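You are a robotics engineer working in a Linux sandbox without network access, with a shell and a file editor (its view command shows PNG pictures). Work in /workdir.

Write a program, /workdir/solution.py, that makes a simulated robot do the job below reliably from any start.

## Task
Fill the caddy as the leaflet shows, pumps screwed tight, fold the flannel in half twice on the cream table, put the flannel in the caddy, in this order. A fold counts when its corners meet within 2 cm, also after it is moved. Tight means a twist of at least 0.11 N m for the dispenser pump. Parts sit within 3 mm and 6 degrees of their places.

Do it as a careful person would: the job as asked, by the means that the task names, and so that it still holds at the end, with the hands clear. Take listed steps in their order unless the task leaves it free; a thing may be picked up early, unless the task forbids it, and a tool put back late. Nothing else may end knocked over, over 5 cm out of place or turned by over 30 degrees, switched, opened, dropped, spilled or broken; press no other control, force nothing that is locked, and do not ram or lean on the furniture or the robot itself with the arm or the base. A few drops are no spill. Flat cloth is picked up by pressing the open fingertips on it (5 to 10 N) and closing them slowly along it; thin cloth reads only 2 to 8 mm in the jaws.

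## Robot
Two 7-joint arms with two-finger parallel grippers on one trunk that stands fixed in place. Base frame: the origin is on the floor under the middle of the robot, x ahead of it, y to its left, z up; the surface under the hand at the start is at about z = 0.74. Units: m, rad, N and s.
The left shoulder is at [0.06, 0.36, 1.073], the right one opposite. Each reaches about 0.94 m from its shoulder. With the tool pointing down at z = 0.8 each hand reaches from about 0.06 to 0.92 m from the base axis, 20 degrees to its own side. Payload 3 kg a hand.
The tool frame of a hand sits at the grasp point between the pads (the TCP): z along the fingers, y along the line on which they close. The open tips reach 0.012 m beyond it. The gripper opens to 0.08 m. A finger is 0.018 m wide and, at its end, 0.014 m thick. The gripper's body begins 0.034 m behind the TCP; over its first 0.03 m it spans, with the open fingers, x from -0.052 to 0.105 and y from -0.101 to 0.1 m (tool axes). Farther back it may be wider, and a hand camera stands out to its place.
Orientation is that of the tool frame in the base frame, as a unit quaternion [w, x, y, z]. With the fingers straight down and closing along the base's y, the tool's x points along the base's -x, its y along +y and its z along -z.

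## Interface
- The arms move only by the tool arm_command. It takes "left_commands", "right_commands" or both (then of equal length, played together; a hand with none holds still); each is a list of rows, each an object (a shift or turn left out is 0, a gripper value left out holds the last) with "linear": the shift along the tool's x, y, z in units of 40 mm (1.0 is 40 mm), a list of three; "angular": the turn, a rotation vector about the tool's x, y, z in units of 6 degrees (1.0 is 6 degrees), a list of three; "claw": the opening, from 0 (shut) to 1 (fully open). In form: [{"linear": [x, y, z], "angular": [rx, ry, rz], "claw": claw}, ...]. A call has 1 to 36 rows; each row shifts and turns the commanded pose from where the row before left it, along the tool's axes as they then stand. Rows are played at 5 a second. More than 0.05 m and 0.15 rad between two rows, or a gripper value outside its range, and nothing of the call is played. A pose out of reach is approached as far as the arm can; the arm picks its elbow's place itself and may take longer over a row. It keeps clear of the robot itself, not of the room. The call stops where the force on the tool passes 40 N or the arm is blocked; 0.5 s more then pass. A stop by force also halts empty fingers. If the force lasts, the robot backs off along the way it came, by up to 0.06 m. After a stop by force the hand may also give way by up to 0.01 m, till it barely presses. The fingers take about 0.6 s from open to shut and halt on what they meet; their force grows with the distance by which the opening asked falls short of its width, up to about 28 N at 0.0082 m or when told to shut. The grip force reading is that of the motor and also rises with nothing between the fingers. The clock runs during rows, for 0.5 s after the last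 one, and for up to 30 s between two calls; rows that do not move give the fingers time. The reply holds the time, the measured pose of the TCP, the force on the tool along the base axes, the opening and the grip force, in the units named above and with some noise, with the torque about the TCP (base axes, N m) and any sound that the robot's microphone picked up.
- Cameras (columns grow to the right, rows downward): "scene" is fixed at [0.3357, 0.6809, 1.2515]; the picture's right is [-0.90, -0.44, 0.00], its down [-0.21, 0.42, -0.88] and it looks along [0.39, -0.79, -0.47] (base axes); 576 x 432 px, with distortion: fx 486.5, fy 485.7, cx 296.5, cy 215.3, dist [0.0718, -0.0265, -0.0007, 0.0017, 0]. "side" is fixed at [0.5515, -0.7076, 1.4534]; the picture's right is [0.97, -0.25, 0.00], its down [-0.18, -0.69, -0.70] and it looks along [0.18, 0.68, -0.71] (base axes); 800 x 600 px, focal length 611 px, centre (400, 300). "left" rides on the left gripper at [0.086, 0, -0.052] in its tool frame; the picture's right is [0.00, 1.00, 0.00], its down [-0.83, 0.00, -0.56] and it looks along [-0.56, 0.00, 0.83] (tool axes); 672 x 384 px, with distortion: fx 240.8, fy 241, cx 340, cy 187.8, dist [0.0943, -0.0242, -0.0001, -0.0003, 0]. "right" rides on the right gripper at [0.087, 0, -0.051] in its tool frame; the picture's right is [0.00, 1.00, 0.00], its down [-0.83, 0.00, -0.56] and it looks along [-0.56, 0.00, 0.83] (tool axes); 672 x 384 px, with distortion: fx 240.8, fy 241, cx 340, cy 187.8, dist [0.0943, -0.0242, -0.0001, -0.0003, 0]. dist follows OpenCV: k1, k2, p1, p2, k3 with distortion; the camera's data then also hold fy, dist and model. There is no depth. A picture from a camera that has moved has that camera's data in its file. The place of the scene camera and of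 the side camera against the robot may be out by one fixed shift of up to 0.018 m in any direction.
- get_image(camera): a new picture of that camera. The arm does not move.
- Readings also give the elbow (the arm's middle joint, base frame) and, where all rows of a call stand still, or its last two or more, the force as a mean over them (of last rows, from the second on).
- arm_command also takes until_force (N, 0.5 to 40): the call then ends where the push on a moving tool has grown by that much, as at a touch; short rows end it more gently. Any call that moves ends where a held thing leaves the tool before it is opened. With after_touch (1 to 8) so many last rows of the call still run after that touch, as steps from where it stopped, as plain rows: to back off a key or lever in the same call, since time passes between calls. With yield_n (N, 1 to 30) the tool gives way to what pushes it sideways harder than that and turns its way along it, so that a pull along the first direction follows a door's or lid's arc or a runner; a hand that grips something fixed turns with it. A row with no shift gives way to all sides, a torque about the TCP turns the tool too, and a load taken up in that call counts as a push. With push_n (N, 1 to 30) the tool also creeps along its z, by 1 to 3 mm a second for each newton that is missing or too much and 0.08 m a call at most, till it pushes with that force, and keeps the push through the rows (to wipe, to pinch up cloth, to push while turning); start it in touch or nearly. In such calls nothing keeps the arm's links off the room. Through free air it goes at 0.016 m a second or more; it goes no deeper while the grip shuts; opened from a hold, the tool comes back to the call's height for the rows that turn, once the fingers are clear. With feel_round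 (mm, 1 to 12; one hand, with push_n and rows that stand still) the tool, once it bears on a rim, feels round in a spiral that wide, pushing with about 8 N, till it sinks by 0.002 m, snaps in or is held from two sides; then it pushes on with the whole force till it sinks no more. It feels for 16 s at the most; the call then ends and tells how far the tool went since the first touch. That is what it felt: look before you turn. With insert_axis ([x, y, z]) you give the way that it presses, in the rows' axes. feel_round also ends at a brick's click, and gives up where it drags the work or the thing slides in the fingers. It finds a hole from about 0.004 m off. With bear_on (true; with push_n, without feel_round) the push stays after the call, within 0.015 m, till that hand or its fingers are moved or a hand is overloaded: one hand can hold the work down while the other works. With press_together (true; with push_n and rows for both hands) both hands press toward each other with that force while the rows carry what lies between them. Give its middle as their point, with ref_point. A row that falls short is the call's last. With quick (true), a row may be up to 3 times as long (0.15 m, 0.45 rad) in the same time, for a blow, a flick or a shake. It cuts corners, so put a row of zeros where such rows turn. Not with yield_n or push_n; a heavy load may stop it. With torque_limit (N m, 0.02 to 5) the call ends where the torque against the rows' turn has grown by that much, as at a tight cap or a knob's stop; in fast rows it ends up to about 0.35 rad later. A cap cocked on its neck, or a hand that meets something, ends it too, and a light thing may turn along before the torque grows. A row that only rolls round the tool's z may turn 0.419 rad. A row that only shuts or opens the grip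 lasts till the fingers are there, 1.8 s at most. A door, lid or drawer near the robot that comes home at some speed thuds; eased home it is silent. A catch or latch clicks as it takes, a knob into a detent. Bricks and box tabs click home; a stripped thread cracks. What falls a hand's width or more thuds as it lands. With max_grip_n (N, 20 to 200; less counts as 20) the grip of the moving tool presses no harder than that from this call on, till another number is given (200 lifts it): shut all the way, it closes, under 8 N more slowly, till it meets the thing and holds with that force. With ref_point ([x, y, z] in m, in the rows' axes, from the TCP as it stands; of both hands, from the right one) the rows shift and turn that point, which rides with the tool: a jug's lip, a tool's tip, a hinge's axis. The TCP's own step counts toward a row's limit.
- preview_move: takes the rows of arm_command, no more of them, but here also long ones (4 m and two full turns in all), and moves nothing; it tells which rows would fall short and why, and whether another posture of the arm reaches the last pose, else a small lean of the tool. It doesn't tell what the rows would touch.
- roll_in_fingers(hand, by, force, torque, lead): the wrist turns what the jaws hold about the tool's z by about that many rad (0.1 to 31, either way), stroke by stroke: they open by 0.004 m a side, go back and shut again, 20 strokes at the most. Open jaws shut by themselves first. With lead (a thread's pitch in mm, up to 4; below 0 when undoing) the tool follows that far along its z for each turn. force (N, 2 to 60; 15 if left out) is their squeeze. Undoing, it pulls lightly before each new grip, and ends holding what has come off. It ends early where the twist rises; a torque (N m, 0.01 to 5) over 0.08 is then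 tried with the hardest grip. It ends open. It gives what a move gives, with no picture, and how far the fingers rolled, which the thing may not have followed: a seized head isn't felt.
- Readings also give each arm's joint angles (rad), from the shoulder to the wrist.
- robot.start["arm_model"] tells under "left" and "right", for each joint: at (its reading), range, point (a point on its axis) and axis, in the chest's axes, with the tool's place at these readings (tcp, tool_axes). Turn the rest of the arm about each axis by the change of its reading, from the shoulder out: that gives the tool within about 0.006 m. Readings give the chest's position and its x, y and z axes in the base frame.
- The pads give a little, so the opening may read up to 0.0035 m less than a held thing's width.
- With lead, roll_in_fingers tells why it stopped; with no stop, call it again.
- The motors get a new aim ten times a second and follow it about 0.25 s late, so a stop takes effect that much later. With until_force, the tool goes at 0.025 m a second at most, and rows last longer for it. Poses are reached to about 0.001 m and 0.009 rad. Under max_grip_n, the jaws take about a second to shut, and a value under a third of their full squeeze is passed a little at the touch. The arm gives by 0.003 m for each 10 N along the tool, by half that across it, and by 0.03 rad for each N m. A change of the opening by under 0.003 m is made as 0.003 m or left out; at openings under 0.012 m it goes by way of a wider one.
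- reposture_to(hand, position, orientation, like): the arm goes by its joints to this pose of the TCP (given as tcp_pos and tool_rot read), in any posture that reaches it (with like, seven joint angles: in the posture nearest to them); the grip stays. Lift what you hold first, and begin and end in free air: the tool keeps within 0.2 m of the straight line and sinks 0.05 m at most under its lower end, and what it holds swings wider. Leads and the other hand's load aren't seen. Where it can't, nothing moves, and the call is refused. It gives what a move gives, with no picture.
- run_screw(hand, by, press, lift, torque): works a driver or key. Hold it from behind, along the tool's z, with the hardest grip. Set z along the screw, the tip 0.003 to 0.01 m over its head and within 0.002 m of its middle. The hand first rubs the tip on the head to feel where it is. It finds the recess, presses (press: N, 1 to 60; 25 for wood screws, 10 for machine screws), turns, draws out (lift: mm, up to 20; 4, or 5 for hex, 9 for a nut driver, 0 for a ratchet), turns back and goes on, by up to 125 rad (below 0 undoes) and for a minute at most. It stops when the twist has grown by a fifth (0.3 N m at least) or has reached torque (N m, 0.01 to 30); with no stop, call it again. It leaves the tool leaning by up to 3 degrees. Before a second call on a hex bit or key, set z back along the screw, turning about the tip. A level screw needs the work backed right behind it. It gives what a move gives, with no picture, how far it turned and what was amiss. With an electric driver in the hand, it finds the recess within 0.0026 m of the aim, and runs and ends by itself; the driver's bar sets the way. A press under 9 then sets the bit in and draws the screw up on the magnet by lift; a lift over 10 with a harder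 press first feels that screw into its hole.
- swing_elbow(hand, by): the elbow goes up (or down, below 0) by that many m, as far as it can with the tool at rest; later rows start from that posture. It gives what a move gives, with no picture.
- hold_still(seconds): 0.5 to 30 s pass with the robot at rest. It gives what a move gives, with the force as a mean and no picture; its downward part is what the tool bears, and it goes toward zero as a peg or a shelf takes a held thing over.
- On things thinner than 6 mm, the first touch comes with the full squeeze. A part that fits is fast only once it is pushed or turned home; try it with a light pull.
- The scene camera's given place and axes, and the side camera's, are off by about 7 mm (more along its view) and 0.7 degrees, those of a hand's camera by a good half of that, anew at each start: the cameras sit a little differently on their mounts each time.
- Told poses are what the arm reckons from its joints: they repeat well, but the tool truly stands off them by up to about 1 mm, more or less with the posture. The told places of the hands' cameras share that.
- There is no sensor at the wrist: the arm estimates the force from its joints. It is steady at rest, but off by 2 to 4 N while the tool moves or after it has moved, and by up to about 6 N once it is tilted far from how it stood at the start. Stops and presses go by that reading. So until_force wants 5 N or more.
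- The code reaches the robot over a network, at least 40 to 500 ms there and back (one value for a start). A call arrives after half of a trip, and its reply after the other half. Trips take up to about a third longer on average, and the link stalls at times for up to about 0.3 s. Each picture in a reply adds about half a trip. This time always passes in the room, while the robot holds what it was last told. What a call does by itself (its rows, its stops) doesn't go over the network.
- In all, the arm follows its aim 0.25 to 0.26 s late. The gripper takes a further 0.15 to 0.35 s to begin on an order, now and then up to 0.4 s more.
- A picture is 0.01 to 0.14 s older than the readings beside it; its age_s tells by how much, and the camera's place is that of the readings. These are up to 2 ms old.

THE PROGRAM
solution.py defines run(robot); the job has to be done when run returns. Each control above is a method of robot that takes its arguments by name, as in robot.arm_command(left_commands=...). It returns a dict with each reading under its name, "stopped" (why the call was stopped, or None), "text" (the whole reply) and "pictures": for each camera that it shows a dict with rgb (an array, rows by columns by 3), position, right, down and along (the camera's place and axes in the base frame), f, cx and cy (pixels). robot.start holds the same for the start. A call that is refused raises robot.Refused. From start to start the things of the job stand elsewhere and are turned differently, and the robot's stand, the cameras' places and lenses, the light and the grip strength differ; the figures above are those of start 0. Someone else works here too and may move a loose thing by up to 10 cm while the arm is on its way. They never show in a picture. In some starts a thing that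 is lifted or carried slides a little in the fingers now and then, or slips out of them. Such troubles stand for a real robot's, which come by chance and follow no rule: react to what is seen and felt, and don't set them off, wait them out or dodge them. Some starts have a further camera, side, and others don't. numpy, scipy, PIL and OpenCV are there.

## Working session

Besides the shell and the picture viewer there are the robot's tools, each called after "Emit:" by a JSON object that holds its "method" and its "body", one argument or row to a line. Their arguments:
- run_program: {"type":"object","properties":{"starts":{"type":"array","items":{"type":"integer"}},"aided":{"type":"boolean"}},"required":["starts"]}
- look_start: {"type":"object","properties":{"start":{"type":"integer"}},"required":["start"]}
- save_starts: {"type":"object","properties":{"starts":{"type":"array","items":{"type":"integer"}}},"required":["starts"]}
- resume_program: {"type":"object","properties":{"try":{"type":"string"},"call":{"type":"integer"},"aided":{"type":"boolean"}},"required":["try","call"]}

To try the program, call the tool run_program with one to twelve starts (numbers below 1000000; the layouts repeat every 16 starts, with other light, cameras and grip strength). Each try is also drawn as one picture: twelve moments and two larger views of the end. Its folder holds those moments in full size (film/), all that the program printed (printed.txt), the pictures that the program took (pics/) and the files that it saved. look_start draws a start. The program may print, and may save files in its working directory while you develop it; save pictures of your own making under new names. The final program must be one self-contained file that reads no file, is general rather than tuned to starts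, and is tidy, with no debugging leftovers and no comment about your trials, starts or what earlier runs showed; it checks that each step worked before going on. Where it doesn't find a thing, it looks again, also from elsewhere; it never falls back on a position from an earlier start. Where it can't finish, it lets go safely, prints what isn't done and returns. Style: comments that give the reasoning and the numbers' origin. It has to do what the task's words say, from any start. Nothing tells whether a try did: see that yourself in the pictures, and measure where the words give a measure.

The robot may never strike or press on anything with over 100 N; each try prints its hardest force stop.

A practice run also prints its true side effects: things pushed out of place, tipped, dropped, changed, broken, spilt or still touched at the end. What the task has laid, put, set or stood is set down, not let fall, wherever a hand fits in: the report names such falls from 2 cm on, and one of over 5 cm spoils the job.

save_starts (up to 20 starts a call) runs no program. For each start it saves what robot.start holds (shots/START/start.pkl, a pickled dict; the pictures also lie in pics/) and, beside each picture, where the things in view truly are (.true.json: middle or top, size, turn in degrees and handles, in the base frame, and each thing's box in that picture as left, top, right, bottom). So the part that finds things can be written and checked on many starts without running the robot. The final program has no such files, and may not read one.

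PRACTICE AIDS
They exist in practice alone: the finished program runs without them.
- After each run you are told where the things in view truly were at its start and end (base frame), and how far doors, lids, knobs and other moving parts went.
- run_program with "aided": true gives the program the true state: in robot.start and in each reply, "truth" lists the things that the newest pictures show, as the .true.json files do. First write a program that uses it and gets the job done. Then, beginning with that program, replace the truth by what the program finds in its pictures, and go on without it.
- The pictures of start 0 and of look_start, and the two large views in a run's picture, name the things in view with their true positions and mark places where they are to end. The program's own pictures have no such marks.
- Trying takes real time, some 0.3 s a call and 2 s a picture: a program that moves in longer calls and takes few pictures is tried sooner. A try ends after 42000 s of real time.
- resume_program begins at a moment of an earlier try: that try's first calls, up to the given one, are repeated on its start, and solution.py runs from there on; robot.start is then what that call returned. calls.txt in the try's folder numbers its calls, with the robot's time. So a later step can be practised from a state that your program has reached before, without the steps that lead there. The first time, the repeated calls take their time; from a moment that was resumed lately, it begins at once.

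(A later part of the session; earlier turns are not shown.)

```bash
cd /workdir && cat src/30_pictures.py src/40_fitting.py src/45_outline.py
```

```text
# ---------------------------------------------------------------------------------------------
# Pictures
# ---------------------------------------------------------------------------------------------
# Colours are judged against the cream table in the same picture, which takes out exposure and
# colour cast: (log red/green, log blue/green) gives a hue (from, to) and a least strength.
HUES = {'wood': (-85, -25, 0.18), 'pink': (-12, 70, 0.11), 'purple': (36, 88, 0.16),
        'blue': (94, 150, 0.15), 'green': (165, 245, 0.09)}
# Where things may be: the table top inside its wooden rim (x from, x to, y from, y to).
TOP = (0.578, 1.25, -0.648, 0.608)


def blobs(mask, least):
    """The connected parts of a mask with at least so many pixels, largest first."""
    _, labels, stats, _ = cv2.connectedComponentsWithStats(mask.astype(np.uint8), connectivity=4)
    order = 1 + np.argsort(-stats[1:, cv2.CC_STAT_AREA])
    return [labels == k for k in order if stats[k, cv2.CC_STAT_AREA] >= least]


def grown(mask, pixels):
    size = 2 * abs(pixels) + 1
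    disc = cv2.getStructuringElement(cv2.MORPH_ELLIPSE, (size, size))
    return (cv2.dilate if pixels > 0 else cv2.erode)(mask.astype(np.uint8), disc) > 0


def pick(image, uv):
    return image[np.round(uv[:, 1]).astype(int), np.round(uv[:, 0]).astype(int)]


def sample(image, uv):
    uv = np.clip(uv, -10.0, 2000.0).astype(np.float32)
    flat = uv.reshape(-1, 1, 2) if uv.ndim == 2 else uv
    values = cv2.remap(image, flat[..., 0], flat[..., 1], cv2.INTER_LINEAR)
    return values.reshape(uv.shape[:-1] + image.shape[2:])


class Shot:
    """A hand camera's picture. `mount` is that camera's offset from its told place (see nudged)."""

    def __init__(self, picture, hand, opening, mount, cream=None):
        self.rgb = np.asarray(picture['rgb'])[..., :3].astype(np.float32)
        self.size = self.rgb.shape[:2]
        axes = np.array([picture['right'], picture['down'], picture['along']], float).T
        self.told = Pose(picture['position'], Rotation.from_matrix(axes).as_matrix())
        self.focal = np.array([picture['f'], picture.get('fy', picture['f'])], float)
        self.centre = np.array([picture['cx'], picture['cy']], float)
        self.dist = np.array(picture.get('dist', np.zeros(5)), float)
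        self.hand, self.opening = hand, opening
        self.remount(mount)
        self.fingers = self.finger_mask()
        self.judge_colours(cream)

    def remount(self, mount):
        self.camera = self.told.nudged(np.asarray(mount, float))

    def project(self, points, camera=None):
        c = (camera or self.camera).local(points)
        # Points far outside the view are kept outside: the lens's polynomial would fold them back.
        depth = np.maximum(c[..., 2], 0.4 * np.hypot(c[..., 0], c[..., 1]) + 1e-6)
        x, y = c[..., 0] / depth, c[..., 1] / depth
        k1, k2, p1, p2, k3 = self.dist
        r2 = np.minimum(x * x + y * y, 3.0)
        g = 1 + r2 * (k1 + r2 * (k2 + r2 * k3))
        return np.stack([x * g + 2 * p1 * x * y + p2 * (r2 + 2 * x * x),
                         y * g + p1 * (r2 + 2 * y * y) + 2 * p2 * x * y], -1) * self.focal + self.centre

    def on_level(self, uv, z):
        """Where the sight lines through these pixels meet the height z."""
        matrix = np.array([[self.focal[0], 0, self.centre[0]], [0, self.focal[1], self.centre[1]], [0, 0, 1]])
        flat = cv2.undistortPoints(np.asarray(uv, float).reshape(-1, 1, 2), matrix, self.dist)[:, 0]
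        rays = np.c_[flat, np.ones(len(flat))] @ self.camera.R.T
        along = (z - self.camera.p[2]) / np.minimum(rays[:, 2], -1e-3)
        return (self.camera.p + rays * along[:, None]).reshape(np.shape(uv)[:-1] + (3,))

    def inside(self, uv, margin=2):
        return ((uv >= margin) & (uv < np.array(self.size[::-1]) - 1 - margin)).all(-1)

    def outline(self, points):
        """The mask of the convex body with these corners."""
        points = np.asarray(points, float)
        if len(points) <= 8:
            # Midpoints too, since the lens bends long edges.
            points = ((points[:, None] + points[None]) / 2).reshape(-1, 3)
        mask = np.zeros(self.size, np.uint8)
        hull = cv2.convexHull(np.round(self.project(points) * 16).astype(np.int32))
        cv2.fillConvexPoly(mask, hull, 1, shift=4)
        return mask > 0

    def finger_mask(self):
        """Pads and the links behind them, which splay outward."""
        mask = np.zeros(self.size, bool)
        for side in (-1, 1):
            y = self.opening / 2
            pad = box_corners([-0.009, y + 0.001, -0.012], [0.009, y + 0.015, 0.012])
            link = np.vstack([box_corners([-0.009, y + 0.005, -0.012], [0.009, y + 0.016, 0.008]),
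                              box_corners([-0.012, y + 0.006, -0.045], [0.014, y + 0.03, -0.03])])
            for part in (pad, link):
                mask |= self.outline(self.hand.points(part * [1, side, 1]))
        return grown(mask, 3)

    def judge_colours(self, earlier):
        xs, ys = np.meshgrid(np.arange(0.59, 1.0, 0.006), np.arange(TOP[2], TOP[3], 0.006))
        uv = self.project(np.stack([xs, ys, 0 * xs + TABLE], -1).reshape(-1, 3))
        uv = uv[self.inside(uv)].astype(int)
        uv = uv[~self.fingers[uv[:, 1], uv[:, 0]]]
        seen = self.rgb[uv[:, 1], uv[:, 0]] if len(uv) > 50 else self.rgb.reshape(-1, 3)
        if earlier is not None:
            # A camera keeps its colour cast, so an earlier picture tells which tints can be table.
            like = np.ptp(np.log((seen + 4) / (earlier + 4)), axis=1) < 0.11
            seen = seen[like] if like.sum() > 30 else seen
        # In this mix the table is lighter than bottles, wood and even the sheen of the flannel.
        mix = seen @ [-0.5, 1.0, 0.0]
        low, high = np.percentile(mix, [75, 97])
        self.cream = cream = np.median(seen[(mix >= low) & (mix <= high)], axis=0)
        self.tone = self.rgb / cream
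        logs = np.log((cv2.GaussianBlur(self.rgb, (0, 0), 0.8) + 4) / (cream + 4))
        red, blue = logs[..., 0] - logs[..., 1], logs[..., 2] - logs[..., 1]
        self.light, self.strength = logs[..., 1], np.hypot(red, blue)
        self.hue = np.degrees(np.arctan2(blue, red))

    @functools.lru_cache(maxsize=64)
    def mask(self, colour):
        if colour == 'black':
            found = (self.light < -1.25) & (self.strength < 0.28)
        elif colour == 'cream':
            found = (self.light > -0.3) & (self.strength < 0.08)
        else:
            start, end, least = HUES[colour]
            found = ((self.hue - start) % 360 < end - start) & (self.strength > least)
        return found & ~self.fingers

    def table_mask(self, margin=0.0):
        """The pixels that look at the table top, or at most `margin` past its edge."""
        rows, columns = np.mgrid[0:self.size[0]:4, 0:self.size[1]:4]
        ground = self.on_level(np.stack([columns + 1.5, rows + 1.5], -1), TABLE)
        within = ((ground[..., :2] + margin > TOP[::2]) & (ground[..., :2] - margin < TOP[1::2])).all(-1)
        return cv2.resize(within.astype(np.uint8), self.size[::-1], interpolation=cv2.INTER_NEAREST) > 0

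    def from_above(self, image, low, high, z, cell):
        """The picture redrawn as a map of the level z: rows run along x, columns along y."""
        xs, ys = np.meshgrid(np.arange(low[0], high[0], cell), np.arange(low[1], high[1], cell), indexing='ij')
        return sample(image.astype(np.float32), self.project(np.stack([xs, ys, 0 * xs + z], -1)))


# ---------------------------------------------------------------------------------------------
# Fitting the things' shapes to pictures
# ---------------------------------------------------------------------------------------------
ON_TABLE = (0, 1, 5)      # the ways a thing can move on the table: along x and y, about z
IN_JAWS = (0, 1, 2, 4)    # between the pads: a shift, and a turn about the line of closing
ANY_WAY = tuple(range(6))


def in_sight(shot, points, others):
    """Which of these points show in the picture, past the fingers and the other things."""
    uv = shot.project(points)
    seen = shot.inside(uv, 4)
    seen[seen] = ~pick(shot.fingers, uv[seen])
    for other in others:
        seen &= ~other.hides(points, shot.camera.p)
    return seen


def edge_points(shot, body, pose, others):
    """Points along the body's visible edges, about 5 px apart: place, normal in the picture, mix."""
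    eye = pose.local(shot.camera.p)
    places, runs, outs, mixes, owners = [], [], [], [], []
    for owner, edges in enumerate([prism.contour(eye) for prism in body.prisms] + [body.rims()]):
        for a, b, out, mix in edges:
            count = int(np.clip(dist(*shot.project(pose.points([a, b]))) / 5, 1, 25))
            places += [a + (b - a) * (k + 1) / (count + 1) for k in range(count)]
            for column, value in zip((runs, outs, mixes, owners), (unit(b - a), out, mix, owner)):
                column += [value] * count
    places, runs, outs, mixes, owners = map(np.array, (places, runs, outs, mixes, owners))
    uv = shot.project(pose.points(places))
    along, outward = (shot.project(pose.points(places + way * 1e-4)) - uv for way in (runs, outs))
    normals = along[:, ::-1] * [1, -1] / (np.linalg.norm(along, axis=1, keepdims=True) + 1e-12)
    normals *= np.sign((outward * normals).sum(1))[:, None]
    keep = in_sight(shot, pose.points(places), others)
    # The body's own prisms hide an edge too. In front of one of its own colour it has no contrast,
    # so there the whole sight line is tested, from 0.2 m behind the point on.
    behind = places + (places - eye) * 0.2 / np.linalg.norm(places - eye, axis=1, keepdims=True)
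    for owner, prism in enumerate(body.prisms if len(body.prisms) > 1 else ()):
        same = True if prism.dark_in is None else (mixes == prism.dark_in).all(1, keepdims=True)
        keep &= np.isin(owners, (owner, len(body.prisms))) | ~prism.hides(np.where(same, behind, places), eye, 0.0005)
    return places[keep], normals[keep], mixes[keep]


def edge_offsets(shot, uv, normals, mixes, reach):
    """How far along its normal each point's mix rises most steeply (px), and whether it does."""
    steps = np.arange(-reach - 1.5, reach + 1.6, 0.5)
    line = uv[:, None] + normals[:, None] * steps[None, :, None]
    beside = normals[:, None, ::-1] * [1, -1]
    values = sum(sample(shot.tone, line + beside * k) for k in (-2, -1, 0, 1, 2)) / 5
    slopes, steps = (values[:, 4:] - values[:, :-4]) / 2, steps[2:-2]
    slope = np.where(mixes.any(1)[:, None], (slopes * mixes[:, None]).sum(-1), np.abs(slopes).mean(-1))
    # Of two like edges the nearer is the likelier.
    best = 1 + np.argmax((slope * np.exp(-0.5 * (steps / reach) ** 2))[:, 1:-1], axis=1)
    before, peak, after = (slope[np.arange(len(uv)), best + k] for k in (-1, 0, 1))
    bend = np.minimum(before - 2 * peak + after, -1e-6)
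    return steps[best] + 0.5 * np.clip((before - after) / (2 * bend), -1, 1), peak > 0.015


def align(body, pose, shots, others=(), frame=None, ways=ON_TABLE, mount=None, reaches=(9, 5, 3, 2.5)):
    """Move the body, in the given ways of `frame`, till its edges lie on those in the pictures.

    With `mount` (an array, changed in place) the camera's offset is found along with it.
    Returns the pose and the share of its visible edge points that lie within 1.3 px of an edge.
    """
    share = 0.0
    for reach in reaches:
        pivot = frame or Pose(pose.points(body.middle), np.eye(3))
        marks, expected = [], 0
        for shot in shots:
            local, normals, mixes = edge_points(shot, body, pose, others)
            if len(local):
                uv = shot.project(pose.points(local))
                offsets, sure = edge_offsets(shot, uv, normals, mixes, reach)
                marks.append((shot, local[sure], normals[sure], (uv + normals * offsets[:, None])[sure]))
                expected += len(local)
        if sum(len(mark[1]) for mark in marks) < 10:
            return pose, 0.0

        def moved(x):
            step = np.zeros(6)
            step[list(ways)] = x[:len(ways)]
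            return pivot.nudged(step) @ pivot.inverse() @ pose

        def misses(x):
            placed = moved(x)
            found = [((shot.project(placed.points(local), None if mount is None else shot.told.nudged(x[-6:]))
                       - target) * normals).sum(1) for shot, local, normals, target in marks]
            # Weak springs keep what the pictures leave open where it is: 1 px for 20 mm or 0.2 rad,
            # and for the mount's stated error of about 5 mm and 0.01 rad.
            springs = [x[:len(ways)] / np.where(np.array(ways) < 3, 0.02, 0.2)]
            if mount is not None:
                springs.append(x[-6:] / np.repeat([0.005, 0.01], 3))
            return np.concatenate(found + springs)

        start = np.zeros(len(ways)) if mount is None else np.r_[np.zeros(len(ways)), mount]
        result = least_squares(misses, start, loss='cauchy', f_scale=reach / 4, x_scale=1e-3, max_nfev=30)
        pose = moved(result.x)
        if mount is not None:
            mount[:] = result.x[-6:]
            for shot in shots:
                shot.remount(mount)
        share = float((np.abs(result.fun[:-len(start)]) < 1.3).sum() / expected)
    return pose, share


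def spot_caddy(shot, others):
    """The caddy is the one wooden rectangle of its size; its pockets tell the ends apart."""
    cell, low, high = 0.004, (TOP[0] - 0.05, TOP[2] - 0.05), (1.12, 0.35)
    wood = shot.from_above(shot.mask('wood') * 1.0 - shot.mask('cream'), low, high, TABLE + RIM, cell)
    grid = np.stack(np.meshgrid(*[np.arange(-48, 49) * cell] * 2, indexing='ij'), -1)
    best = (-np.inf,)
    for yaw in range(-180, 0, 3):
        beyond = (np.abs(grid @ yawed(yaw)[:2, :2]) - CADDY.size[:2] / 2).max(-1)
        score = cv2.filter2D(wood, -1, (beyond < 0) - 1.5 * ((beyond > 0) & (beyond < 0.02)),
                             borderType=cv2.BORDER_CONSTANT)
        best = max(best, (float(score.max()), yaw, *np.unravel_index(score.argmax(), score.shape)))
    x, y = np.add(low, np.multiply(best[2:], cell))
    return max((align(CADDY, Pose.standing(x, y, best[1] + turn), [shot], others) for turn in (0, 180)),
               key=lambda fit: fit[1])


def resting(body, attitude, xy, level):
    """The body in that attitude, its middle over xy and its lowest corner on the level."""
    lowest = (body.corners @ attitude.T)[:, 2].min()
    return Pose(at(xy - (attitude @ body.middle)[:2], level - lowest), attitude)


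def hull_of(points):
    return cv2.convexHull(np.asarray(points, np.float32))


def overlap(one, other):
    """The area that two convex outlines share, as a share of what they cover together."""
    common = cv2.intersectConvexConvex(one, other)[0]
    return common / max(cv2.contourArea(one) + cv2.contourArea(other) - common, 1.0)


def centre_of(outline):
    moments = cv2.moments(outline)
    return np.array([moments['m10'], moments['m01']]) / max(moments['m00'], 1e-6)


def guesses(shot, body, blob, attitudes, level):
    """For each attitude, the pose whose outline covers a blob of the body's colour best."""
    seen = hull_of(np.argwhere(blob)[:, ::-1])
    found = []
    for attitude in attitudes:
        height = resting(body, attitude, np.zeros(2), level).points(body.middle)[2]
        aim = shot.on_level(centre_of(seen), height)[:2]
        options = []
        for yaw in np.arange(0.0, body.symmetry if attitude[2, 2] > 0.9 else 360.0, 10.0):
            pose = resting(body, yawed(yaw) @ attitude, aim, level)
            drawn = centre_of(hull_of(shot.project(pose.points(body.coloured))))
            pose = pose.shifted(at(aim - shot.on_level(drawn, height)[:2], 0.0))
            options.append((overlap(seen, hull_of(shot.project(pose.points(body.coloured)))), pose))
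        found.append(max(options, key=lambda option: option[0]))
    return [pose for cover, pose in found if cover > 0.35]


def agreement(body, pose, shots, others):
    """How much of the body shows its colour, less what shows bare table: -1 to 1, 0 if out of sight."""
    core, right, total = pose.points(body.core), 0, 0
    for shot in shots:
        uv = shot.project(core[in_sight(shot, core, others)])
        right += int(pick(shot.mask(body.colour), uv).sum()) - int(pick(shot.mask('cream'), uv).sum())
        total += len(uv)
    return right / max(total, len(core) / 2)


# ---------------------------------------------------------------------------------------------
# The flannel's outline
# ---------------------------------------------------------------------------------------------
SIDE, LAYER = 0.277, 0.006      # the flannel's side and thickness, as measured
PITCH = 0.002                   # the spacing of an outline's points


class Outline:
    """The flannel's border on the table: points running anticlockwise, and which were really seen."""

    def __init__(self, shot, height=LAYER):
        found = blobs(grown(grown(shot.mask('pink'), 1), -1) & shot.table_mask(0.08), 400)
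        if not found:
            raise Trouble('the flannel is not in view')
        uv = max(cv2.findContours(found[0].astype(np.uint8), cv2.RETR_EXTERNAL, cv2.CHAIN_APPROX_NONE)[0], key=len)[:, 0]
        seen = shot.inside(uv) & ~grown(shot.fingers, 3)[uv[:, 1], uv[:, 0]]
        uv = sum(np.roll(uv, k, axis=0) for k in range(-2, 3)) / 5
        low, high = (shot.on_level(uv, z)[:, :2] for z in (TABLE, TABLE + height))
        if cv2.contourArea(low.astype(np.float32), oriented=True) < 0:
            low, high, seen = low[::-1], high[::-1], seen[::-1]
        # Of a side that faces the camera the foot is seen against the table, else the upper edge.
        along = np.roll(low, -4, axis=0) - np.roll(low, 4, axis=0)
        facing = (along[:, ::-1] * [1, -1] * (shot.camera.xy - low)).sum(1) > 0
        points = np.where(facing[:, None], low, high)
        way = np.r_[0, np.cumsum(np.linalg.norm(np.diff(points, axis=0), axis=1))]
        picks = np.searchsorted(way, np.arange(0, way[-1], PITCH))
        self.points, self.seen = points[picks], seen[picks]
        moments = cv2.moments(self.points.astype(np.float32) * 1000)
        self.area = moments['m00'] / 1e6
        self.middle = np.array([moments['m10'], moments['m01']]) / max(moments['m00'], 1e-6) / 1000

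    def stretch(self, start, first, last):
        """The points from `first` to `last` m along the border from the point with index `start`."""
        return self.points[(start + np.arange(round(first / PITCH), round(last / PITCH) + 1)) % len(self.points)]

    def farthest(self, angle):
        """The index of the point that lies farthest toward this heading."""
        return int(np.argmax(np.where(self.seen, self.points @ towards(angle), -np.inf)))

    def tips(self):
        """The border's points (index, angle, heading inward) where it bends by 55 degrees or more."""
        arms = [np.roll(self.points, k, axis=0) - self.points for k in (-15, 15)]
        ahead, behind = (np.degrees(np.arctan2(arm[:, 1], arm[:, 0])) for arm in arms)
        angles = np.where(self.seen, (behind - ahead) % 360, 360.0)
        sharpest = angles == np.min([np.roll(angles, k) for k in range(-15, 16)], axis=0)
        found = np.flatnonzero(sharpest & (angles > 35) & (angles < 125))
        return [(k, angles[k], ahead[k] + angles[k] / 2) for k in found]

    def corner(self, angle, reach=0.05):
        """The corner toward this heading, where the lines of its two hems cross, and how far the
        border is from being such a square corner (m)."""
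        start = self.farthest(angle)
        lines, fault = [], 0.0
        for run in (self.stretch(start, -reach, -0.008), self.stretch(start, 0.008, reach)):
            normal = np.linalg.svd(run - run.mean(0))[2][1]
            lines.append((normal, normal @ run.mean(0)))
            fault = max(fault, np.abs((run - run.mean(0)) @ normal).max())
        skew = abs(lines[0][0] @ lines[1][0])
        if skew > 0.6:
            return self.points[start], reach
        crossing = np.linalg.solve(*map(np.array, zip(*lines)))
        fault = max(fault, dist(crossing, self.points[start]) - 0.002, skew * reach / 2)
        return (crossing if fault < 0.006 else self.points[start]), fault

    def bow(self, first, last):
        """How far the border between two of its points strays from the straight line."""
        run = self.stretch(first, 0.0, (last - first) % len(self.points) * PITCH)
        return float(np.abs((run - run[0]) @ towards(heading(run[-1] - run[0]) + 90)).max())

    def spans(self, angle):
        """The least and the greatest place of the border along a heading."""
        along = self.points[self.seen] @ towards(angle)
        return along.min(), along.max()


def folded_length(shot, toward_crease, inward):
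    """From a hand that holds a flap: the lower corner on its side, and how far the crease is from it.

    The lower hem's foot is seen on the table. The fold's cross-section stands in the upright plane
    through that line, so sight lines are cut with the plane, whatever height the crease has.
    """
    outline = Outline(shot, 0.0)
    u, v = towards(toward_crease), towards(inward)
    points = outline.points[outline.seen]
    corner = points[np.argmin(points @ (u + 3 * v))]
    along, across = (points - corner) @ u, (points - corner) @ v
    foot = (along > 0.02) & (along < 0.1) & (np.abs(across) < 0.025)
    if foot.sum() < 20:
        raise Trouble('the lower hem is not in view')
    slope, offset = np.polyfit(along[foot], across[foot], 1)
    u, v = unit(u + slope * v), unit(v - slope * u)
    eye = shot.camera.xy
    share = ((corner - eye) @ v + offset) / np.maximum((points - eye) @ v, 1e-3)
    cut = eye + (points - eye) * share[:, None]
    rise = (shot.camera.p[2] - TABLE) * (1 - share)
    near, far = (cut @ u)[np.abs(rise) < 0.008].min(), (cut @ u)[np.abs(rise - 0.015) < 0.02].max()
    return u * near + v * (corner @ v + offset), far - near
```

```bash
cd /workdir && cat src/50_motion.py src/60_scene.py
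```

```text
# ---------------------------------------------------------------------------------------------
# Moving the arms
# ---------------------------------------------------------------------------------------------
WIDE = 0.08                          # the gripper's full opening
TIP = 0.012                          # how far the fingertips reach beyond the TCP
ROW_SHIFT, ROW_TURN = 0.048, 8.0     # just under a row's limits of 0.05 m and 0.15 rad
EYE, EYE_AXIS = np.array([0.086, 0.0, -0.052]), unit([-0.56, 0.0, 0.83])
EYE_TILT = 34.0                      # the angle between the camera's axis and the fingers
# The hand above the fingers: its slim body, the box on its back and the camera on its stalk.
HAND_BODY = np.vstack([shell([-0.032, -0.103, -0.09], [0.032, 0.103, -0.034]),
                       shell([-0.052, -0.045, -0.11], [-0.032, 0.045, -0.05]),
                       shell([0.04, -0.02, -0.09], [0.106, 0.02, -0.034])])
CRUISE = TABLE + 0.15                # over all that stands on the table: a fitted pump is 0.135 high


@functools.lru_cache(maxsize=32)
def gripper(opening):
    """Points all over the hand, in the tool's frame. Above the pads the fingers splay outward."""
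    y = opening / 2
    finger = np.vstack([shell([-0.009, y, -0.012], [0.009, y + 0.015, TIP]),
                        shell([-0.012, y + 0.005, -0.034], [0.012, y + 0.026, -0.012])])
    return np.vstack([finger, finger * [1, -1, 1], HAND_BODY])


def viewpoint(target, yaw, tilt, distance, roll=0.0):
    """The hand's pose that has its camera look at the target along `yaw`, `tilt` off the vertical."""
    R = tool(yaw, tilt - EYE_TILT)
    sight = R @ EYE_AXIS
    R = rotation(sight * math.radians(roll)) @ R
    return Pose(target - distance * sight - R @ EYE, R)


class Hand:
    """One arm with its gripper and camera, as last read."""

    def __init__(self, arms, name):
        self.arms, self.name = arms, name
        start = arms.robot.start
        self.shoulder = np.add(start['chest position'], start['arm_model'][name]['point'][1])
        self.mount, self.cream = np.zeros(6), None
        self.read(start)

    def read(self, reply):
        w, x, y, z = reply[self.name + '_tool_rot']
        self.pose = Pose(reply[self.name + '_tcp_pos'], Rotation.from_quat([x, y, z, w]).as_matrix())
        self.aim = self.pose
        self.width = reply[self.name + '_grip_width']
        self.force = np.array(reply[self.name + '_contact_force'])

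    def outward(self, p):
        return heading(np.subtract(p[:2], self.shoulder[:2]))

    def stretch(self, pose):
        """From shoulder to wrist. By arm_model the wrist is 0.207 behind the TCP and 0.088 aside."""
        z = pose.R[:, 2]
        arm = pose.p - 0.207 * z - self.shoulder
        return math.hypot(arm @ z, np.linalg.norm(arm - (arm @ z) * z) - 0.088)

    def twist(self, pose):
        """The hand's yaw against the arm, which is what the last joint has to give."""
        z = pose.R[:, 2]
        upright = rotation(np.cross(z, -UP) / np.sinc(math.acos(np.clip(-z[2], -1, 1)) / math.pi)) @ pose.R
        return wrap(heading(-upright[:, 0]) - self.outward(pose.p))

    def reaches(self, pose):
        # The elbow's stop leaves 0.70 m to the wrist. The last joint gives 119 degrees toward the
        # arm's own side and 209 the other way.
        inward = self.twist(pose) * -np.sign(self.shoulder[1])
        return self.stretch(pose) < 0.697 and -113 < inward < 150

    def leaning(self, p, yaw, toward=None, least=0.0):
        """The pose at p with the least lean that is within the arm's reach."""
        toward = self.outward(p) if toward is None else toward
        for lean in np.arange(least, 60.0, 2.0):
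            pose = Pose(p, tool(yaw, lean, toward))
            if self.stretch(pose) < 0.695:
                break
        return pose

    def move(self, *poses, **options):
        return self.arms.move({self: poses}, **options)

    def route(self, start, end):
        """The poses that lead from one to the other; a wide turn must go the way the wrist can."""
        twists = self.twist(start), self.twist(end)
        middle = (start.p + end.p) / 2
        turn = [self.leaning(middle, self.outward(middle) + np.mean(twists))]
        return turn * int(np.ptp(twists) > 140) + [end]

    def overhead(self, pose):
        """The pose raised till the whole hand is at cruising height, as near as the arm reaches."""
        pose = pose.shifted(UP * max(0.0, CRUISE - pose.points(gripper(WIDE))[:, 2].min()))
        while self.stretch(pose) > 0.695:
            pose = pose.shifted(at(towards(self.outward(pose.p)) * -0.003, 0.0))
        return pose

    def travel(self, pose, opening=WIDE):
        """Go up, across and down to a pose with the empty hand; the fingers move only once it is up."""
        up, over = self.overhead(self.pose), self.overhead(pose)
        if dist(up.p, self.pose.p) > 0.002:
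            self.arms.insist(self.move(up))
        self.arms.insist(self.move(*self.route(up, over), pose, opening=opening, settle=1))

    def grip(self, opening):
        self.arms.grip([self], opening)

    def look(self):
        picture = self.arms.robot.get_image(camera=self.name)['pictures'][self.name]
        shot = Shot(picture, self.pose, self.width, self.mount, self.cream)
        self.cream = shot.cream if self.cream is None else self.cream
        return shot


class Arms:
    """Turns poses into rows of arm_command and keeps the readings."""

    def __init__(self, robot):
        self.robot, self.stopped = robot, None
        self.left, self.right = self.hands = Hand(self, 'left'), Hand(self, 'right')

    def call(self, control, **arguments):
        reply = getattr(self.robot, control)(**arguments)
        self.stopped = reply.get('stopped')
        for hand in self.hands:
            hand.read(reply)
        return reply

    def play(self, paths, openings, pressing=False, **options):
        """Play one pose and one opening (or None) a row for each hand. Tells whether they arrived.

        Rows count from the commanded pose. In free air that is the measured one; a hand that
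        is `pressing` stands off it by what the arm gives, so its aim is remembered.
        """
        for first in range(0, len(openings), 36):
            commands = {}
            for hand, path in paths.items():
                rows, before = [], hand.aim
                for pose, opening in zip(path[first:first + 36], openings[first:first + 36]):
                    row = {'linear': (before.local(pose.p) / 0.04).tolist(),
                           'angular': (rotvec(before.R.T @ pose.R) / math.radians(6)).tolist()}
                    rows.append(row if opening is None else {**row, 'claw': float(np.clip(opening / WIDE, 0, 1))})
                    before = pose
                commands[hand.name + '_commands'] = rows
            ends = {hand: path[:first + 36][-1] for hand, path in paths.items()}
            self.call('arm_command', **commands, **options)
            if self.stopped or any(dist(hand.pose.p, end.p) > 0.009 or hand.pose.angle_to(end) > 5
                                   for hand, end in ends.items()):
                return False
            for hand, end in ends.items():
                hand.aim = end if pressing else hand.pose
        return True

    def move(self, routes, speed=0.24, turn=ROW_TURN, opening=None, settle=0, **options):
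        """Go straight from pose to pose, all hands in step."""
        paths = {hand: [hand.aim] for hand in routes}
        for stage in zip(*routes.values()):
            legs = [(hand, path[-1], pose) for (hand, path), pose in zip(paths.items(), stage)]
            count = math.ceil(max(max(dist(a.p, b.p) / min(speed / 5, ROW_SHIFT), a.angle_to(b) / turn, 1e-6)
                                  for _, a, b in legs))
            for hand, a, b in legs:
                paths[hand] += [a.between(b, k / count) for k in range(1, count + 1)]
        paths = {hand: path[1:] + path[-1:] * settle for hand, path in paths.items()}
        return self.play(paths, [opening] * len(next(iter(paths.values()))), **options)

    def insist(self, arrived):
        if not arrived:
            raise Trouble(self.stopped or 'an arm fell short of its aim')

    def grip(self, hands, opening):
        aims = [hand.aim for hand in hands]
        self.play({hand: [hand.aim] for hand in hands}, [opening])
        if not self.stopped:
            for hand, aim in zip(hands, aims):
                hand.aim = aim
# ---------------------------------------------------------------------------------------------
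# Keeping track of the caddy and its parts
# ---------------------------------------------------------------------------------------------
# Spots to look at when a thing's place is unknown; together they cover what the right hand reaches.
SEARCH = [(0.66, -0.08), (0.66, -0.27), (0.66, -0.46), (0.82, -0.25), (0.8, -0.48), (0.78, 0.05)]
LEAFLET_X = 0.95      # the leaflet, printed in the parts' colours, stands farther off than this
ON_END, ON_SIDE, ON_FACE = np.eye(3), rotation([0, math.pi / 2, 0]), rotation([math.pi / 2, 0, 0])
ATTITUDES = {SOAP: (ON_END, ON_SIDE, ON_FACE), WASH: (ON_END, ON_SIDE), LOTION: (ON_END, ON_SIDE), HOLDER: (ON_END,)}


class Scene:
    """The rigid things, as last seen by the right hand's camera."""

    def __init__(self, hand):
        self.hand = hand
        self.things = [Thing(body) for body in (CADDY, SOAP, WASH, LOTION, HOLDER, PUMP, PUMP)]
        self.caddy, self.soap, self.wash, self.lotion, self.holder, *self.pumps = self.things
        self.home = None        # where the caddy stood before the robot moved it
        self.load = []          # what has been put in the caddy
        self.heaps = []         # the flannel, as something to keep clear of

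    def known(self, *but):
        return [thing for thing in self.things if thing.pose is not None and thing not in but]

    def shift_caddy(self, before, after):
        """What stands in the caddy goes along with it."""
        self.caddy.pose = after
        for thing in self.load:
            thing.pose = after @ before.inverse() @ thing.pose

    def room(self, points, *but):
        """How near these points come to the table or to a thing on it."""
        middle = points.mean(0)
        return min([points[:, 2].min() - TABLE] + [thing.gap(points) for thing in self.known(*but) + self.heaps
                                                   if dist(middle[:2], thing.middle[:2]) < 0.35])

    def view(self, xy, yaw, distance=0.3):
        """Look at a spot from 30 degrees off the vertical: from straight above, gloss hides colours."""
        for tilt in range(30, 60, 5):
            pose = self.hand.overhead(viewpoint(at(xy, TABLE + 0.04), self.hand.outward(xy) + yaw, tilt, distance))
            if dist(pose.points(EYE)[:2], xy) < (distance + 0.03) * math.sin(math.radians(tilt)):
                break
        self.hand.travel(pose)
        return self.hand.look()

    def best_fit(self, thing, starts, shots):
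        """Take the best of the poses to which these starts lead, if edges and colour bear it out."""
        others, best = self.known(thing), (0.0, None)
        for start in starts:
            pose, share = align(thing.body, start, shots, others)
            colour = agreement(thing.body, pose, shots, others)
            if share > 0.5 and colour > 0.4 and share + colour > best[0]:
                best = share + colour, pose
        thing.pose = best[1] or thing.pose
        return best[1] is not None

    def confirm(self, thing, shots):
        """Whether the thing is still about where it was; its pose is refined."""
        return thing.pose is not None and self.best_fit(thing, [thing.pose], shots)

    def spot(self, thing, shots):
        """Search these pictures for the thing, wherever it was before."""
        body, others = thing.body, self.known(thing)
        if body is CADDY:
            return self.best_fit(thing, [spot_caddy(shot, others)[0] for shot in shots], shots)
        starts = []
        for shot in shots:
            free = shot.mask(body.colour) & shot.table_mask(0.03 if body is not HOLDER else 0.0)
            for other in others:
                if other.body.colour == body.colour:
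                    free &= ~grown(shot.outline(other.pose.points(other.body.coloured)), 3)
            for blob in blobs(grown(free, 1), 120)[:3]:
                starts += self.guess(shot, body, blob)
        return self.best_fit(thing, [pose for pose in starts if pose.p[0] < LEAFLET_X], shots)

    def guess(self, shot, body, blob):
        if body is PUMP:
            return guesses(shot, body, blob, [ON_END], TABLE + HOLDER.size[2] + PUMP.corners[:, 2].min())
        return guesses(shot, body, blob, ATTITUDES[body], TABLE)

    def locate(self, thing):
        """Find the thing in two pictures from different sides: where it was, else anywhere."""
        for xy in ([] if thing.pose is None else [thing.middle[:2]]) + SEARCH:
            for _ in range(2):
                shots = [self.view(xy, yaw) for yaw in (-35, 35)]
                if not (self.confirm(thing, shots) or self.spot(thing, shots)):
                    break
                if dist(thing.middle[:2], xy) < 0.12:
                    return
                xy = thing.middle[:2]
        thing.pose = None
        raise Trouble(f'the {thing.body.name} was not found')

    def missing(self, shot):
        """The things in whose place this picture shows bare table."""
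        return [thing for thing in self.known() if agreement(thing.body, thing.pose, [shot], self.known(thing)) < -0.3]

    def calibrate(self):
        """Find the caddy and, from three sides of it, how the hand's camera truly sits on its mount."""
        hand, caddy = self.hand, self.caddy
        for xy in sorted(SEARCH, reverse=True):
            start, share = spot_caddy(self.view(xy, 0), [])
            if share > 0.3:
                shots = []
                for yaw in (70, 0, -70):
                    hand.travel(viewpoint(start.points(CADDY.middle), yaw, 30, 0.28))
                    shots.append(hand.look())
                for pose in (start, start @ Pose.standing(0, 0, 180, 0)):
                    caddy.pose, share = align(CADDY, pose, shots, mount=hand.mount, reaches=(12, 8, 5, 3, 2.5, 2.5))
                    if share > 0.75:
                        self.home = caddy.pose
                        return
        raise Trouble('the caddy was not found')

    def survey(self):
        """Find all the parts: first along the table's near edge, then each one that is missing."""
        for xy in SEARCH[:3]:
            shots = [self.view(xy, yaw) for yaw in (-35, 35)]
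            for thing in self.things:
                if thing.pose is None and self.spot(thing, shots) and dist(thing.middle[:2], xy) > 0.14:
                    thing.pose = None
        for thing in self.things:
            if thing.pose is None:
                self.locate(thing)
```

```bash
cd /workdir && cat src/65_planning.py src/70_filling.py
```

```text
# ---------------------------------------------------------------------------------------------
# Planning grasps and ways
# ---------------------------------------------------------------------------------------------
HOVER = 0.05            # a grasp is approached from this far above, after a last look
LEAST_ROOM = 0.003      # about twice the error with which things are seen
GOOD_ROOM = 0.012
WALL_GRIP = 0.024       # the TCP's height on the caddy's wall: the tips stay 6 mm above its floor
WALL_OPENING = 0.024
UPRIGHT_REACH = 0.77    # from the shoulder, with the fingers straight down and 12 mm to spare

Plan = collections.namedtuple('Plan', 'cost held width opening goal')


def tilt_of(pose):
    return math.degrees(math.acos(np.clip(-pose.R[2, 2], -1, 1)))


def along(start, poses):
    """Poses along a route, some 15 mm or 6 degrees apart."""
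    for end in poses:
        count = math.ceil(max(dist(start.p, end.p) / 0.015, start.angle_to(end) / 6, 1))
        yield from (start.between(end, k / count) for k in range(1, count + 1))
        start = end


def grasps(thing, most_lean):
    """Ways to take a thing with the pads flat on it: (pose of the hand, width between the pads)."""
    body, R = thing.body, thing.pose.R
    if body is PUMP:
        # The fingers keep off the spout of a standing pump, and take a lying one across its axis.
        ways = ([(heading(R[:, 0]) + turn, COLLAR) for turn in (0, -30, 30)] if thing.upright
                else [(heading(R[:, 2]) + 90, COLLAR)])
    else:
        ways = [(heading(R[:, k]), body.size[k]) for k in (0, 1) if abs(R[2, k]) < 0.2]
    for (across, width), side, height in itertools.product(ways, (-90, 90), body.grips):
        p = thing.pose.points([0.0, 0.0, height])
        for lean in range(-most_lean, most_lean + 1, 10):
            yield Pose(at(p, max(p[2], TABLE + TIP + 0.007)), tool(across + side, lean)), width


def alike(body, pose):
    """All the poses in which the body takes up the same space as in this one."""
    flips = [Pose([0, 0, 0], ON_END)] + [Pose(UP * body.size[2], ON_FACE @ ON_FACE)] * (body is SOAP)
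    return [pose @ Pose.standing(0, 0, yaw, 0) @ flip for yaw in np.arange(0, 360, body.symmetry) for flip in flips]


class Planner:
    """Tries out poses of the right hand against its reach and against the scene."""

    def __init__(self, scene):
        self.scene, self.hand = scene, scene.hand

    def room_at(self, pose, opening, *but):
        """The least room round the hand on its way down to a pose; none if that is out of reach."""
        steps = [pose.shifted(UP * HOVER * k) for k in (0, 0.5, 1, 1.6)]
        if tilt_of(pose) > 62 or not all(map(self.hand.reaches, steps)):
            return 0.0
        return min(self.scene.room(step.points(gripper(opening)), *but) for step in steps)

    def transfer(self, thing, goals, most_lean):
        """The best way to bring a thing to one of the goals, or None: upright, roomy, with little turning."""
        plans = []
        for grasp, width in grasps(thing, most_lean):
            held = grasp.inverse() @ thing.pose
            room, opening = max((min(self.room_at(grasp, width + play, thing), GOOD_ROOM) + play / 5, width + play)
                                for play in (0.01, 0.016, 0.024))
            room -= (opening - width) / 5
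            for goal in goals if room > LEAST_ROOM else ():
                put = goal @ held.inverse()
                least = min(room, self.room_at(put, width + 0.01, thing))
                if least > LEAST_ROOM:
                    twists = self.hand.twist(grasp), self.hand.twist(put)
                    cost = (tilt_of(grasp) + 1.5 * tilt_of(put) + 0.1 * np.abs(twists).sum()
                            + 3000 * (GOOD_ROOM - least) + 1000 * dist(held.points(thing.body.middle), 0.0))
                    plans.append(Plan(cost, held, width, opening, goal))
        return min(plans, key=lambda plan: plan.cost, default=None)

    def carry(self, thing, held, start, end):
        """The lowest route from one pose of the hand to another on which it and its load pass freely."""
        points = np.vstack([gripper(0.05), held.points(thing.body.skin)])
        for z in np.arange(max(start.p[2], end.p[2]), TABLE + 0.3, 0.008):
            route = [start.raised_to(z)] + self.hand.route(start.raised_to(z), end.raised_to(z))
            if all(self.scene.room(pose.points(points), thing) > 0.008 for pose in along(route[0], route)):
                return route + [end]
        raise Trouble(f'there is no way for the {thing.body.name}')

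    def wall_grasps(self):
        """Grips on the caddy's walls that have room, in its own frame, the best first."""
        spots = ([((x, -0.095), 90) for x in (-0.04, -0.01, 0.03, 0.07, 0.1)]
                 + [((0.127, y), 0) for y in (-0.07, -0.03, 0.02)]
                 + [((x, y), 0) for x in (-0.1255, -0.0672) for y in (-POCKET_Y, POCKET_Y)])
        found = []
        for (xy, across), side, lean in itertools.product(spots, (-90, 90), range(-30, 31, 15)):
            grip = Pose(at(xy, WALL_GRIP + abs(lean) * 1e-4), tool(across + side, lean))
            if self.room_at(self.scene.caddy.pose @ grip, WALL_OPENING) > LEAST_ROOM:
                # The farther from the load, which is mostly in the pockets, the more it twists in the pads.
                found.append((abs(lean) + 200 * dist(xy, (-0.04, 0.0)), grip))
        return [grip for _, grip in sorted(found, key=lambda option: option[0])]

    def slides(self, goals):
        """For those of the goals to which the caddy can be slid: the grip and the caddy's route.

        The leaflet stands just behind it, 0.97 m off or more and up to 6 degrees askew: past 0.95 m
        the caddy keeps in front of such a line through its first place.
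        """
        scene, start = self.scene, self.scene.caddy.pose
        riders = [scene.caddy, *scene.load]
        walls = CADDY.skin[CADDY.skin[:, 2] > RIM / 2]
        least = min(GOOD_ROOM, scene.room(start.points(walls), *riders) - 0.001)
        backs = [max(pose.points(walls), key=lambda point: point[0]) for pose in (scene.home, start)]
        grips = self.wall_grasps()

        def free(pose):
            points = pose.points(walls)
            limit = np.max([x + 0.005 - 0.1 * np.abs(points[:, 1] - y) for x, y, _ in backs], axis=0)
            return (np.all(points[:, 0] < np.maximum(limit, LEAFLET_X)) and points[:, 0].min() > TOP[0] - 0.02
                    and scene.room(points, *riders) > least)

        def ways_to(goal):
            for route in ([goal], [Pose(at((start.p[0], goal.p[1]), TABLE), start.R), goal],
                          [Pose(at((goal.p[0], start.p[1]), TABLE), goal.R), goal]):
                way = list(along(start, route))
                for grip in grips if all(map(free, way)) else ():
                    if (self.room_at(goal @ grip, WALL_OPENING, *riders) > LEAST_ROOM and all(
                            self.hand.reaches(pose @ grip)
                            and scene.room((pose @ grip).points(HAND_BODY), *riders) > 2 * LEAST_ROOM for pose in way)):
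                        yield grip, route

        for goal in filter(free, goals):
            yield from itertools.islice(ways_to(goal), 1)

    def parking(self, thing):
        """Poses at the free spot that is farthest from everything else, facing the arm."""
        spots = [at(xy, TABLE + 0.02) for xy in itertools.product((0.62, 0.66, 0.7), np.arange(-0.6, 0.15, 0.03))
                 if dist(xy, self.hand.shoulder[:2]) < UPRIGHT_REACH - 0.03]
        others = self.scene.known(thing) + self.scene.heaps
        spot = max(spots, key=lambda p: min(other.gap(p[None]) for other in others))
        return [pose for turn in (0, 45, 90, 135)
                for pose in alike(thing.body, Pose.standing(*spot[:2], self.hand.outward(spot) + turn))]


# ---------------------------------------------------------------------------------------------
# Filling the caddy
# ---------------------------------------------------------------------------------------------
LOOSE, TIGHT = NECK_TOP - 0.003, NECK_TOP - 0.012     # the collar's height on its bottle: 3 turns of 3 mm
PITCH_MM = 3.0
TWIST = 0.2               # N m: well over the 0.11 asked for, since the arm only estimates it
# Where a part lands on a rim, it is tried again so far beside (in the hand's axes).
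PROBES = np.array([(0, 0), (0, 0), (2, 0), (-2, 0), (0, 2), (0, -2), (3.5, 0), (-3.5, 0)]) / 1000


def retried(step, recover, tries):
    """Run a step; after a trouble, recover and run it again."""
    for left in reversed(range(tries)):
        try:
            return step()
        except Trouble as trouble:
            if not left:
                raise
            print('Trying again:', trouble)
            recover()


def misfit(thing, place):
    """How far a thing is from a place: (m, degrees)."""
    return (dist(thing.middle, place.points(thing.body.middle)),
            min(thing.pose.angle_to(pose) for pose in alike(thing.body, place)))


class Filling:
    """The leaflet's steps, done by the right hand."""

    def __init__(self, arms, scene):
        self.arms, self.scene, self.hand = arms, scene, scene.hand
        self.planner = Planner(scene)
        self.carried = None       # (thing, its pose in the hand, its width, where it came from)
        self.doubts = []          # things to be located again after a trouble
        self.pockets = {scene.soap: 0.0, scene.wash: -POCKET_Y, scene.lotion: POCKET_Y}

    def pocket(self, part):
        return self.scene.caddy.pose @ Pose.standing(POCKET_X, self.pockets[part], 0.0, FLOOR)

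    def neck(self, bottle, height):
        """A pump's place on a bottle. The leaflet has the spouts toward the caddy's front."""
        return Pose(bottle.pose.points(UP * height), self.scene.caddy.pose.R)

    def check(self, *things):
        """One look: these things must be where they were thought to be, and no other one gone."""
        scene, shot = self.scene, self.hand.look()
        before = [thing.pose for thing in things]
        gone = [thing for thing, pose in zip(things, before)
                if not scene.confirm(thing, [shot]) or misfit(thing, pose)[0] > 0.008]
        gone += [thing for thing in scene.missing(shot) if thing not in gone + [self.carried and self.carried[0]]]
        if gone:
            self.doubts += gone
            raise Trouble(f'the {gone[0].body.name} is not where it was')
        return shot

    def descend(self, pose, force):
        """Go down slowly, stopping at a touch. One stop may be the force estimate's own noise."""
        for _ in range(2):
            if self.hand.move(pose, speed=0.025, settle=1, until_force=force):
                return True
            if self.hand.pose.p[2] - pose.p[2] < 0.008:
                break
        return False

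    def grasp(self, thing, held, opening, width):
        """Close the fingers on a thing so that it has the pose `held` in the hand."""
        hand = self.hand
        hand.travel((thing.pose @ held.inverse()).shifted(UP * HOVER), opening)
        self.check(thing)
        self.doubts.append(thing)
        pose = thing.pose @ held.inverse()
        self.arms.insist(self.descend(pose, 8))
        hand.grip(0.0)
        if abs(hand.width - width) > 0.0045:
            hand.grip(opening)
            raise Trouble(f'the fingers missed the {thing.body.name}')
        # The pads centre the thing and square it; the hand's own small miss stays in the other two axes.
        return held.shifted(hand.pose.local(pose.p) * [1, 0, 1])

    def follow(self, arrived=True):
        """After a move with something in the hand: is it still there, and where is it now?"""
        thing, held, width, _ = self.carried
        thing.pose = self.hand.pose @ held
        if self.hand.width < width - 0.007:
            self.carried, thing.pose = None, thing.pose.raised_to(TABLE)
            raise Trouble(f'the {thing.body.name} slipped out of the fingers')
        self.arms.insist(arrived)

    def refit_in_hand(self, shot):
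        """Follow a slide in the fingers. A change under 1.5 mm is within the fit's own error."""
        thing, held, width, origin = self.carried
        others = self.scene.known(thing)
        starts = [thing.pose.shifted(-UP * sunk) for sunk in (0.0, 0.006)]
        pose, share = max((align(thing.body, start, [shot], others, self.hand.pose, IN_JAWS, reaches=(12, 7, 4, 2.5))
                           for start in starts), key=lambda fit: fit[1])
        change = np.abs(pose.points(thing.body.corners) - thing.pose.points(thing.body.corners)).max()
        if share > 0.55 and change > 0.003:
            seen = self.hand.pose.inverse() @ pose
            self.carried = thing, seen.shifted([0.0, held.p[1] - seen.p[1], 0.0]), width, origin
            self.follow()

    def move_to(self, thing, plan, place, bases, depth):
        """Carry a thing to place(), which depends on the things `bases`, and lower it `depth` into there."""
        hand = self.hand
        variant = place().inverse() @ plan.goal
        self.carried = thing, self.grasp(thing, plan.held, plan.opening, plan.width), plan.width, thing.pose

        def hand_pose(above):
            return (place() @ variant @ self.carried[1].inverse()).shifted(UP * above)

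        route = self.planner.carry(thing, self.carried[1], hand.pose, hand_pose(depth + 0.014))
        self.follow(hand.move(route[0], speed=0.08))
        self.follow(hand.move(*route[1:], speed=0.14, turn=6, settle=2))
        for probe in PROBES:
            self.refit_in_hand(self.check(*bases))
            aside = at(towards(hand.pose.yaw) * probe[0] + towards(hand.pose.yaw + 90) * probe[1], 0.0)
            self.follow(hand.move(hand_pose(depth + 0.01).shifted(aside), speed=0.04, turn=3, settle=1))
            self.descend(hand_pose(-0.005).shifted(aside), 6)
            self.follow()
            if hand.pose.p[2] - hand_pose(0.0).p[2] < 0.009:
                return
            self.follow(hand.move(hand_pose(depth + 0.014), speed=0.06, settle=2))
        raise Trouble(f'the {thing.body.name} does not go into its place')

    def release(self):
        self.hand.grip(self.carried[2] + 0.01)
        self.carried = None

    def set_back(self):
        """Stand what is in the hand where it came from."""
        thing, held, _, origin = self.carried
        pose = origin @ held.inverse()
        try:
            self.hand.move(*self.planner.carry(thing, held, self.hand.pose, pose.shifted(UP * 0.012)), speed=0.08)
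            self.descend(pose.shifted(-UP * 0.004), 6)
        finally:
            thing.pose = origin
            self.release()

    def recover(self):
        if self.carried:
            self.set_back()
        scene = self.scene
        for thing in sorted(set(self.doubts), key=scene.things.index):
            before = thing.pose
            scene.locate(thing)
            if thing is scene.caddy:
                scene.shift_caddy(before, thing.pose)
        self.doubts = []

    def slide(self, grip, route):
        """Slide the caddy over the table by one of its walls."""
        hand, caddy = self.hand, self.scene.caddy
        self.grasp(caddy, grip.inverse(), WALL_OPENING, 0.007)
        start, offset = caddy.pose, (caddy.pose @ grip).p - hand.pose.p
        hand.move(*[(pose @ grip).shifted(-offset * UP) for pose in along(start, route)], speed=0.07, turn=3, settle=1)
        reached = hand.pose @ grip.inverse()
        self.scene.shift_caddy(start, Pose.standing(*reached.xy, reached.yaw))
        hand.grip(WALL_OPENING)
        self.recover()

    def bring_within_reach(self, part, works):
        """Slide the caddy to where works() holds and this part's pocket is in upright reach; if it
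        can be, the pockets that take pumps too. Tells whether there was such a place."""
        scene, start = self.scene, self.scene.caddy.pose

        def beyond(pose):
            return np.array([max(dist(pose.points([POCKET_X, y, 0.0])[:2], self.hand.shoulder[:2]) - UPRIGHT_REACH, 0.0)
                             for y in (self.pockets[part], -POCKET_Y, POCKET_Y)])

        options = [(beyond(pose) @ [20, 4, 4] + 0.3 * beyond(pose).any() + math.hypot(dx, dy) + abs(turn) / 1000, pose)
                   for dx, dy, turn in itertools.product(np.arange(-0.18, 0.01, 0.02), np.arange(-0.03, 0.22, 0.03),
                                                         range(0, 76, 15))
                   for pose in [Pose.standing(*(start.xy + [dx, dy]), start.yaw + turn)]
                   if beyond(pose)[0] < 0.6 * beyond(start)[0]]
        goals = [pose for _, pose in sorted(options, key=lambda option: option[0])]
        for grip, route in itertools.islice(self.planner.slides(goals), 12):
            scene.shift_caddy(start, route[-1])
            good = works()
            scene.shift_caddy(route[-1], start)
            if good:
                self.slide(grip, route)
                return True
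        return False

    def set_aside(self, thing):
        """Stand a loose part on a free spot, where it can be taken from any side."""
        plan = self.planner.transfer(thing, self.planner.parking(thing), 60)
        if plan:
            self.move_to(thing, plan, lambda: plan.goal, [], 0.0)
            self.release()
            self.recover()
        return plan is not None

    def plan(self, thing, place, part):
        """A way to bring a thing to place(), which is over the pocket of `part`. If there is none, the
        caddy is brought nearer; failing that, the thing itself or its neighbours are set aside."""
        def best(lean=0 if thing.body is PUMP else 20):
            return self.planner.transfer(thing, alike(thing.body, place()), lean)

        loose = sorted((other for other in self.pockets if other not in self.scene.load),
                       key=lambda other: dist(other.middle, thing.middle))
        while True:
            plan = best() or (self.bring_within_reach(part, best) and best()) or (thing.body is not PUMP and best(40))
            if plan:
                return plan
            moved = next(filter(self.set_aside, loose), None)
            if moved is None:
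                raise Trouble(f'the {thing.body.name} cannot be taken where it is')
            loose.remove(moved)

    def put_in(self, part):
        def place():
            return self.pocket(part)

        if misfit(part, place())[0] > 0.004:
            self.move_to(part, self.plan(part, place, part), place, [self.scene.caddy], RIM - FLOOR)
            self.release()
            part.pose = place()
            self.hand.travel(self.hand.overhead(self.hand.pose))
            self.check(self.scene.caddy, part)
        off, turned = misfit(part, place())
        if off > 0.004 or turned > 8:
            raise Trouble(f'the {part.body.name} does not sit in its pocket')
        self.scene.load.append(part)
        self.doubts = []

    def screw(self, by, **options):
        reply = self.arms.call('roll_in_fingers', hand=self.hand.name, by=by, force=15,
                               lead=math.copysign(PITCH_MM, by), **options)
        return abs(reply['fingers rolled'])

    def fit_pump(self, bottle):
        scene, hand = self.scene, self.hand
        pump = min((pump for pump in scene.pumps if pump not in self.scene.load), key=lambda pump: dist(pump.middle, bottle.middle))

        def place():
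            return self.neck(bottle, LOOSE)

        self.move_to(pump, self.plan(pump, place, bottle), place, [scene.caddy, bottle], 0.062)
        self.carried = None
        rolled = self.screw(ROLL, torque=TWIST)
        hand.grip(WIDE)
        pump.pose = self.neck(bottle, LOOSE - rolled / 2 / math.pi * 0.003)
        self.scene.load.append(pump)
        self.doubts = []

    def put_back(self):
        """Slide the caddy home. The fold needs room, so it may stop up to 35 mm short, to the right."""
        home = self.scene.home

        def cost(pose):
            intrusion = pose.points([POCKET_X, -POCKET_Y, 0.0])[1] + 0.13
            return 3 * max(intrusion, 0.0) + dist(pose.p, home.p) + abs(wrap(pose.yaw - home.yaw)) / 500

        goals = [Pose.standing(*(home.xy + [dx, dy]), home.yaw + turn) for dx, dy, turn in itertools.product(
            (0.0, -0.01, -0.02, -0.03), np.arange(-0.035, 0.036, 0.007), (0, 5, 10, -5)) if math.hypot(dx, dy) < 0.037]
        for grip, route in itertools.islice(self.planner.slides(sorted(goals, key=cost)), 1):
            self.slide(grip, route)
        if dist(self.scene.caddy.pose.p, home.p) > 0.043 or abs(wrap(self.scene.caddy.pose.yaw - home.yaw)) > 18:
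            raise Trouble('the caddy is not back in its place')
```

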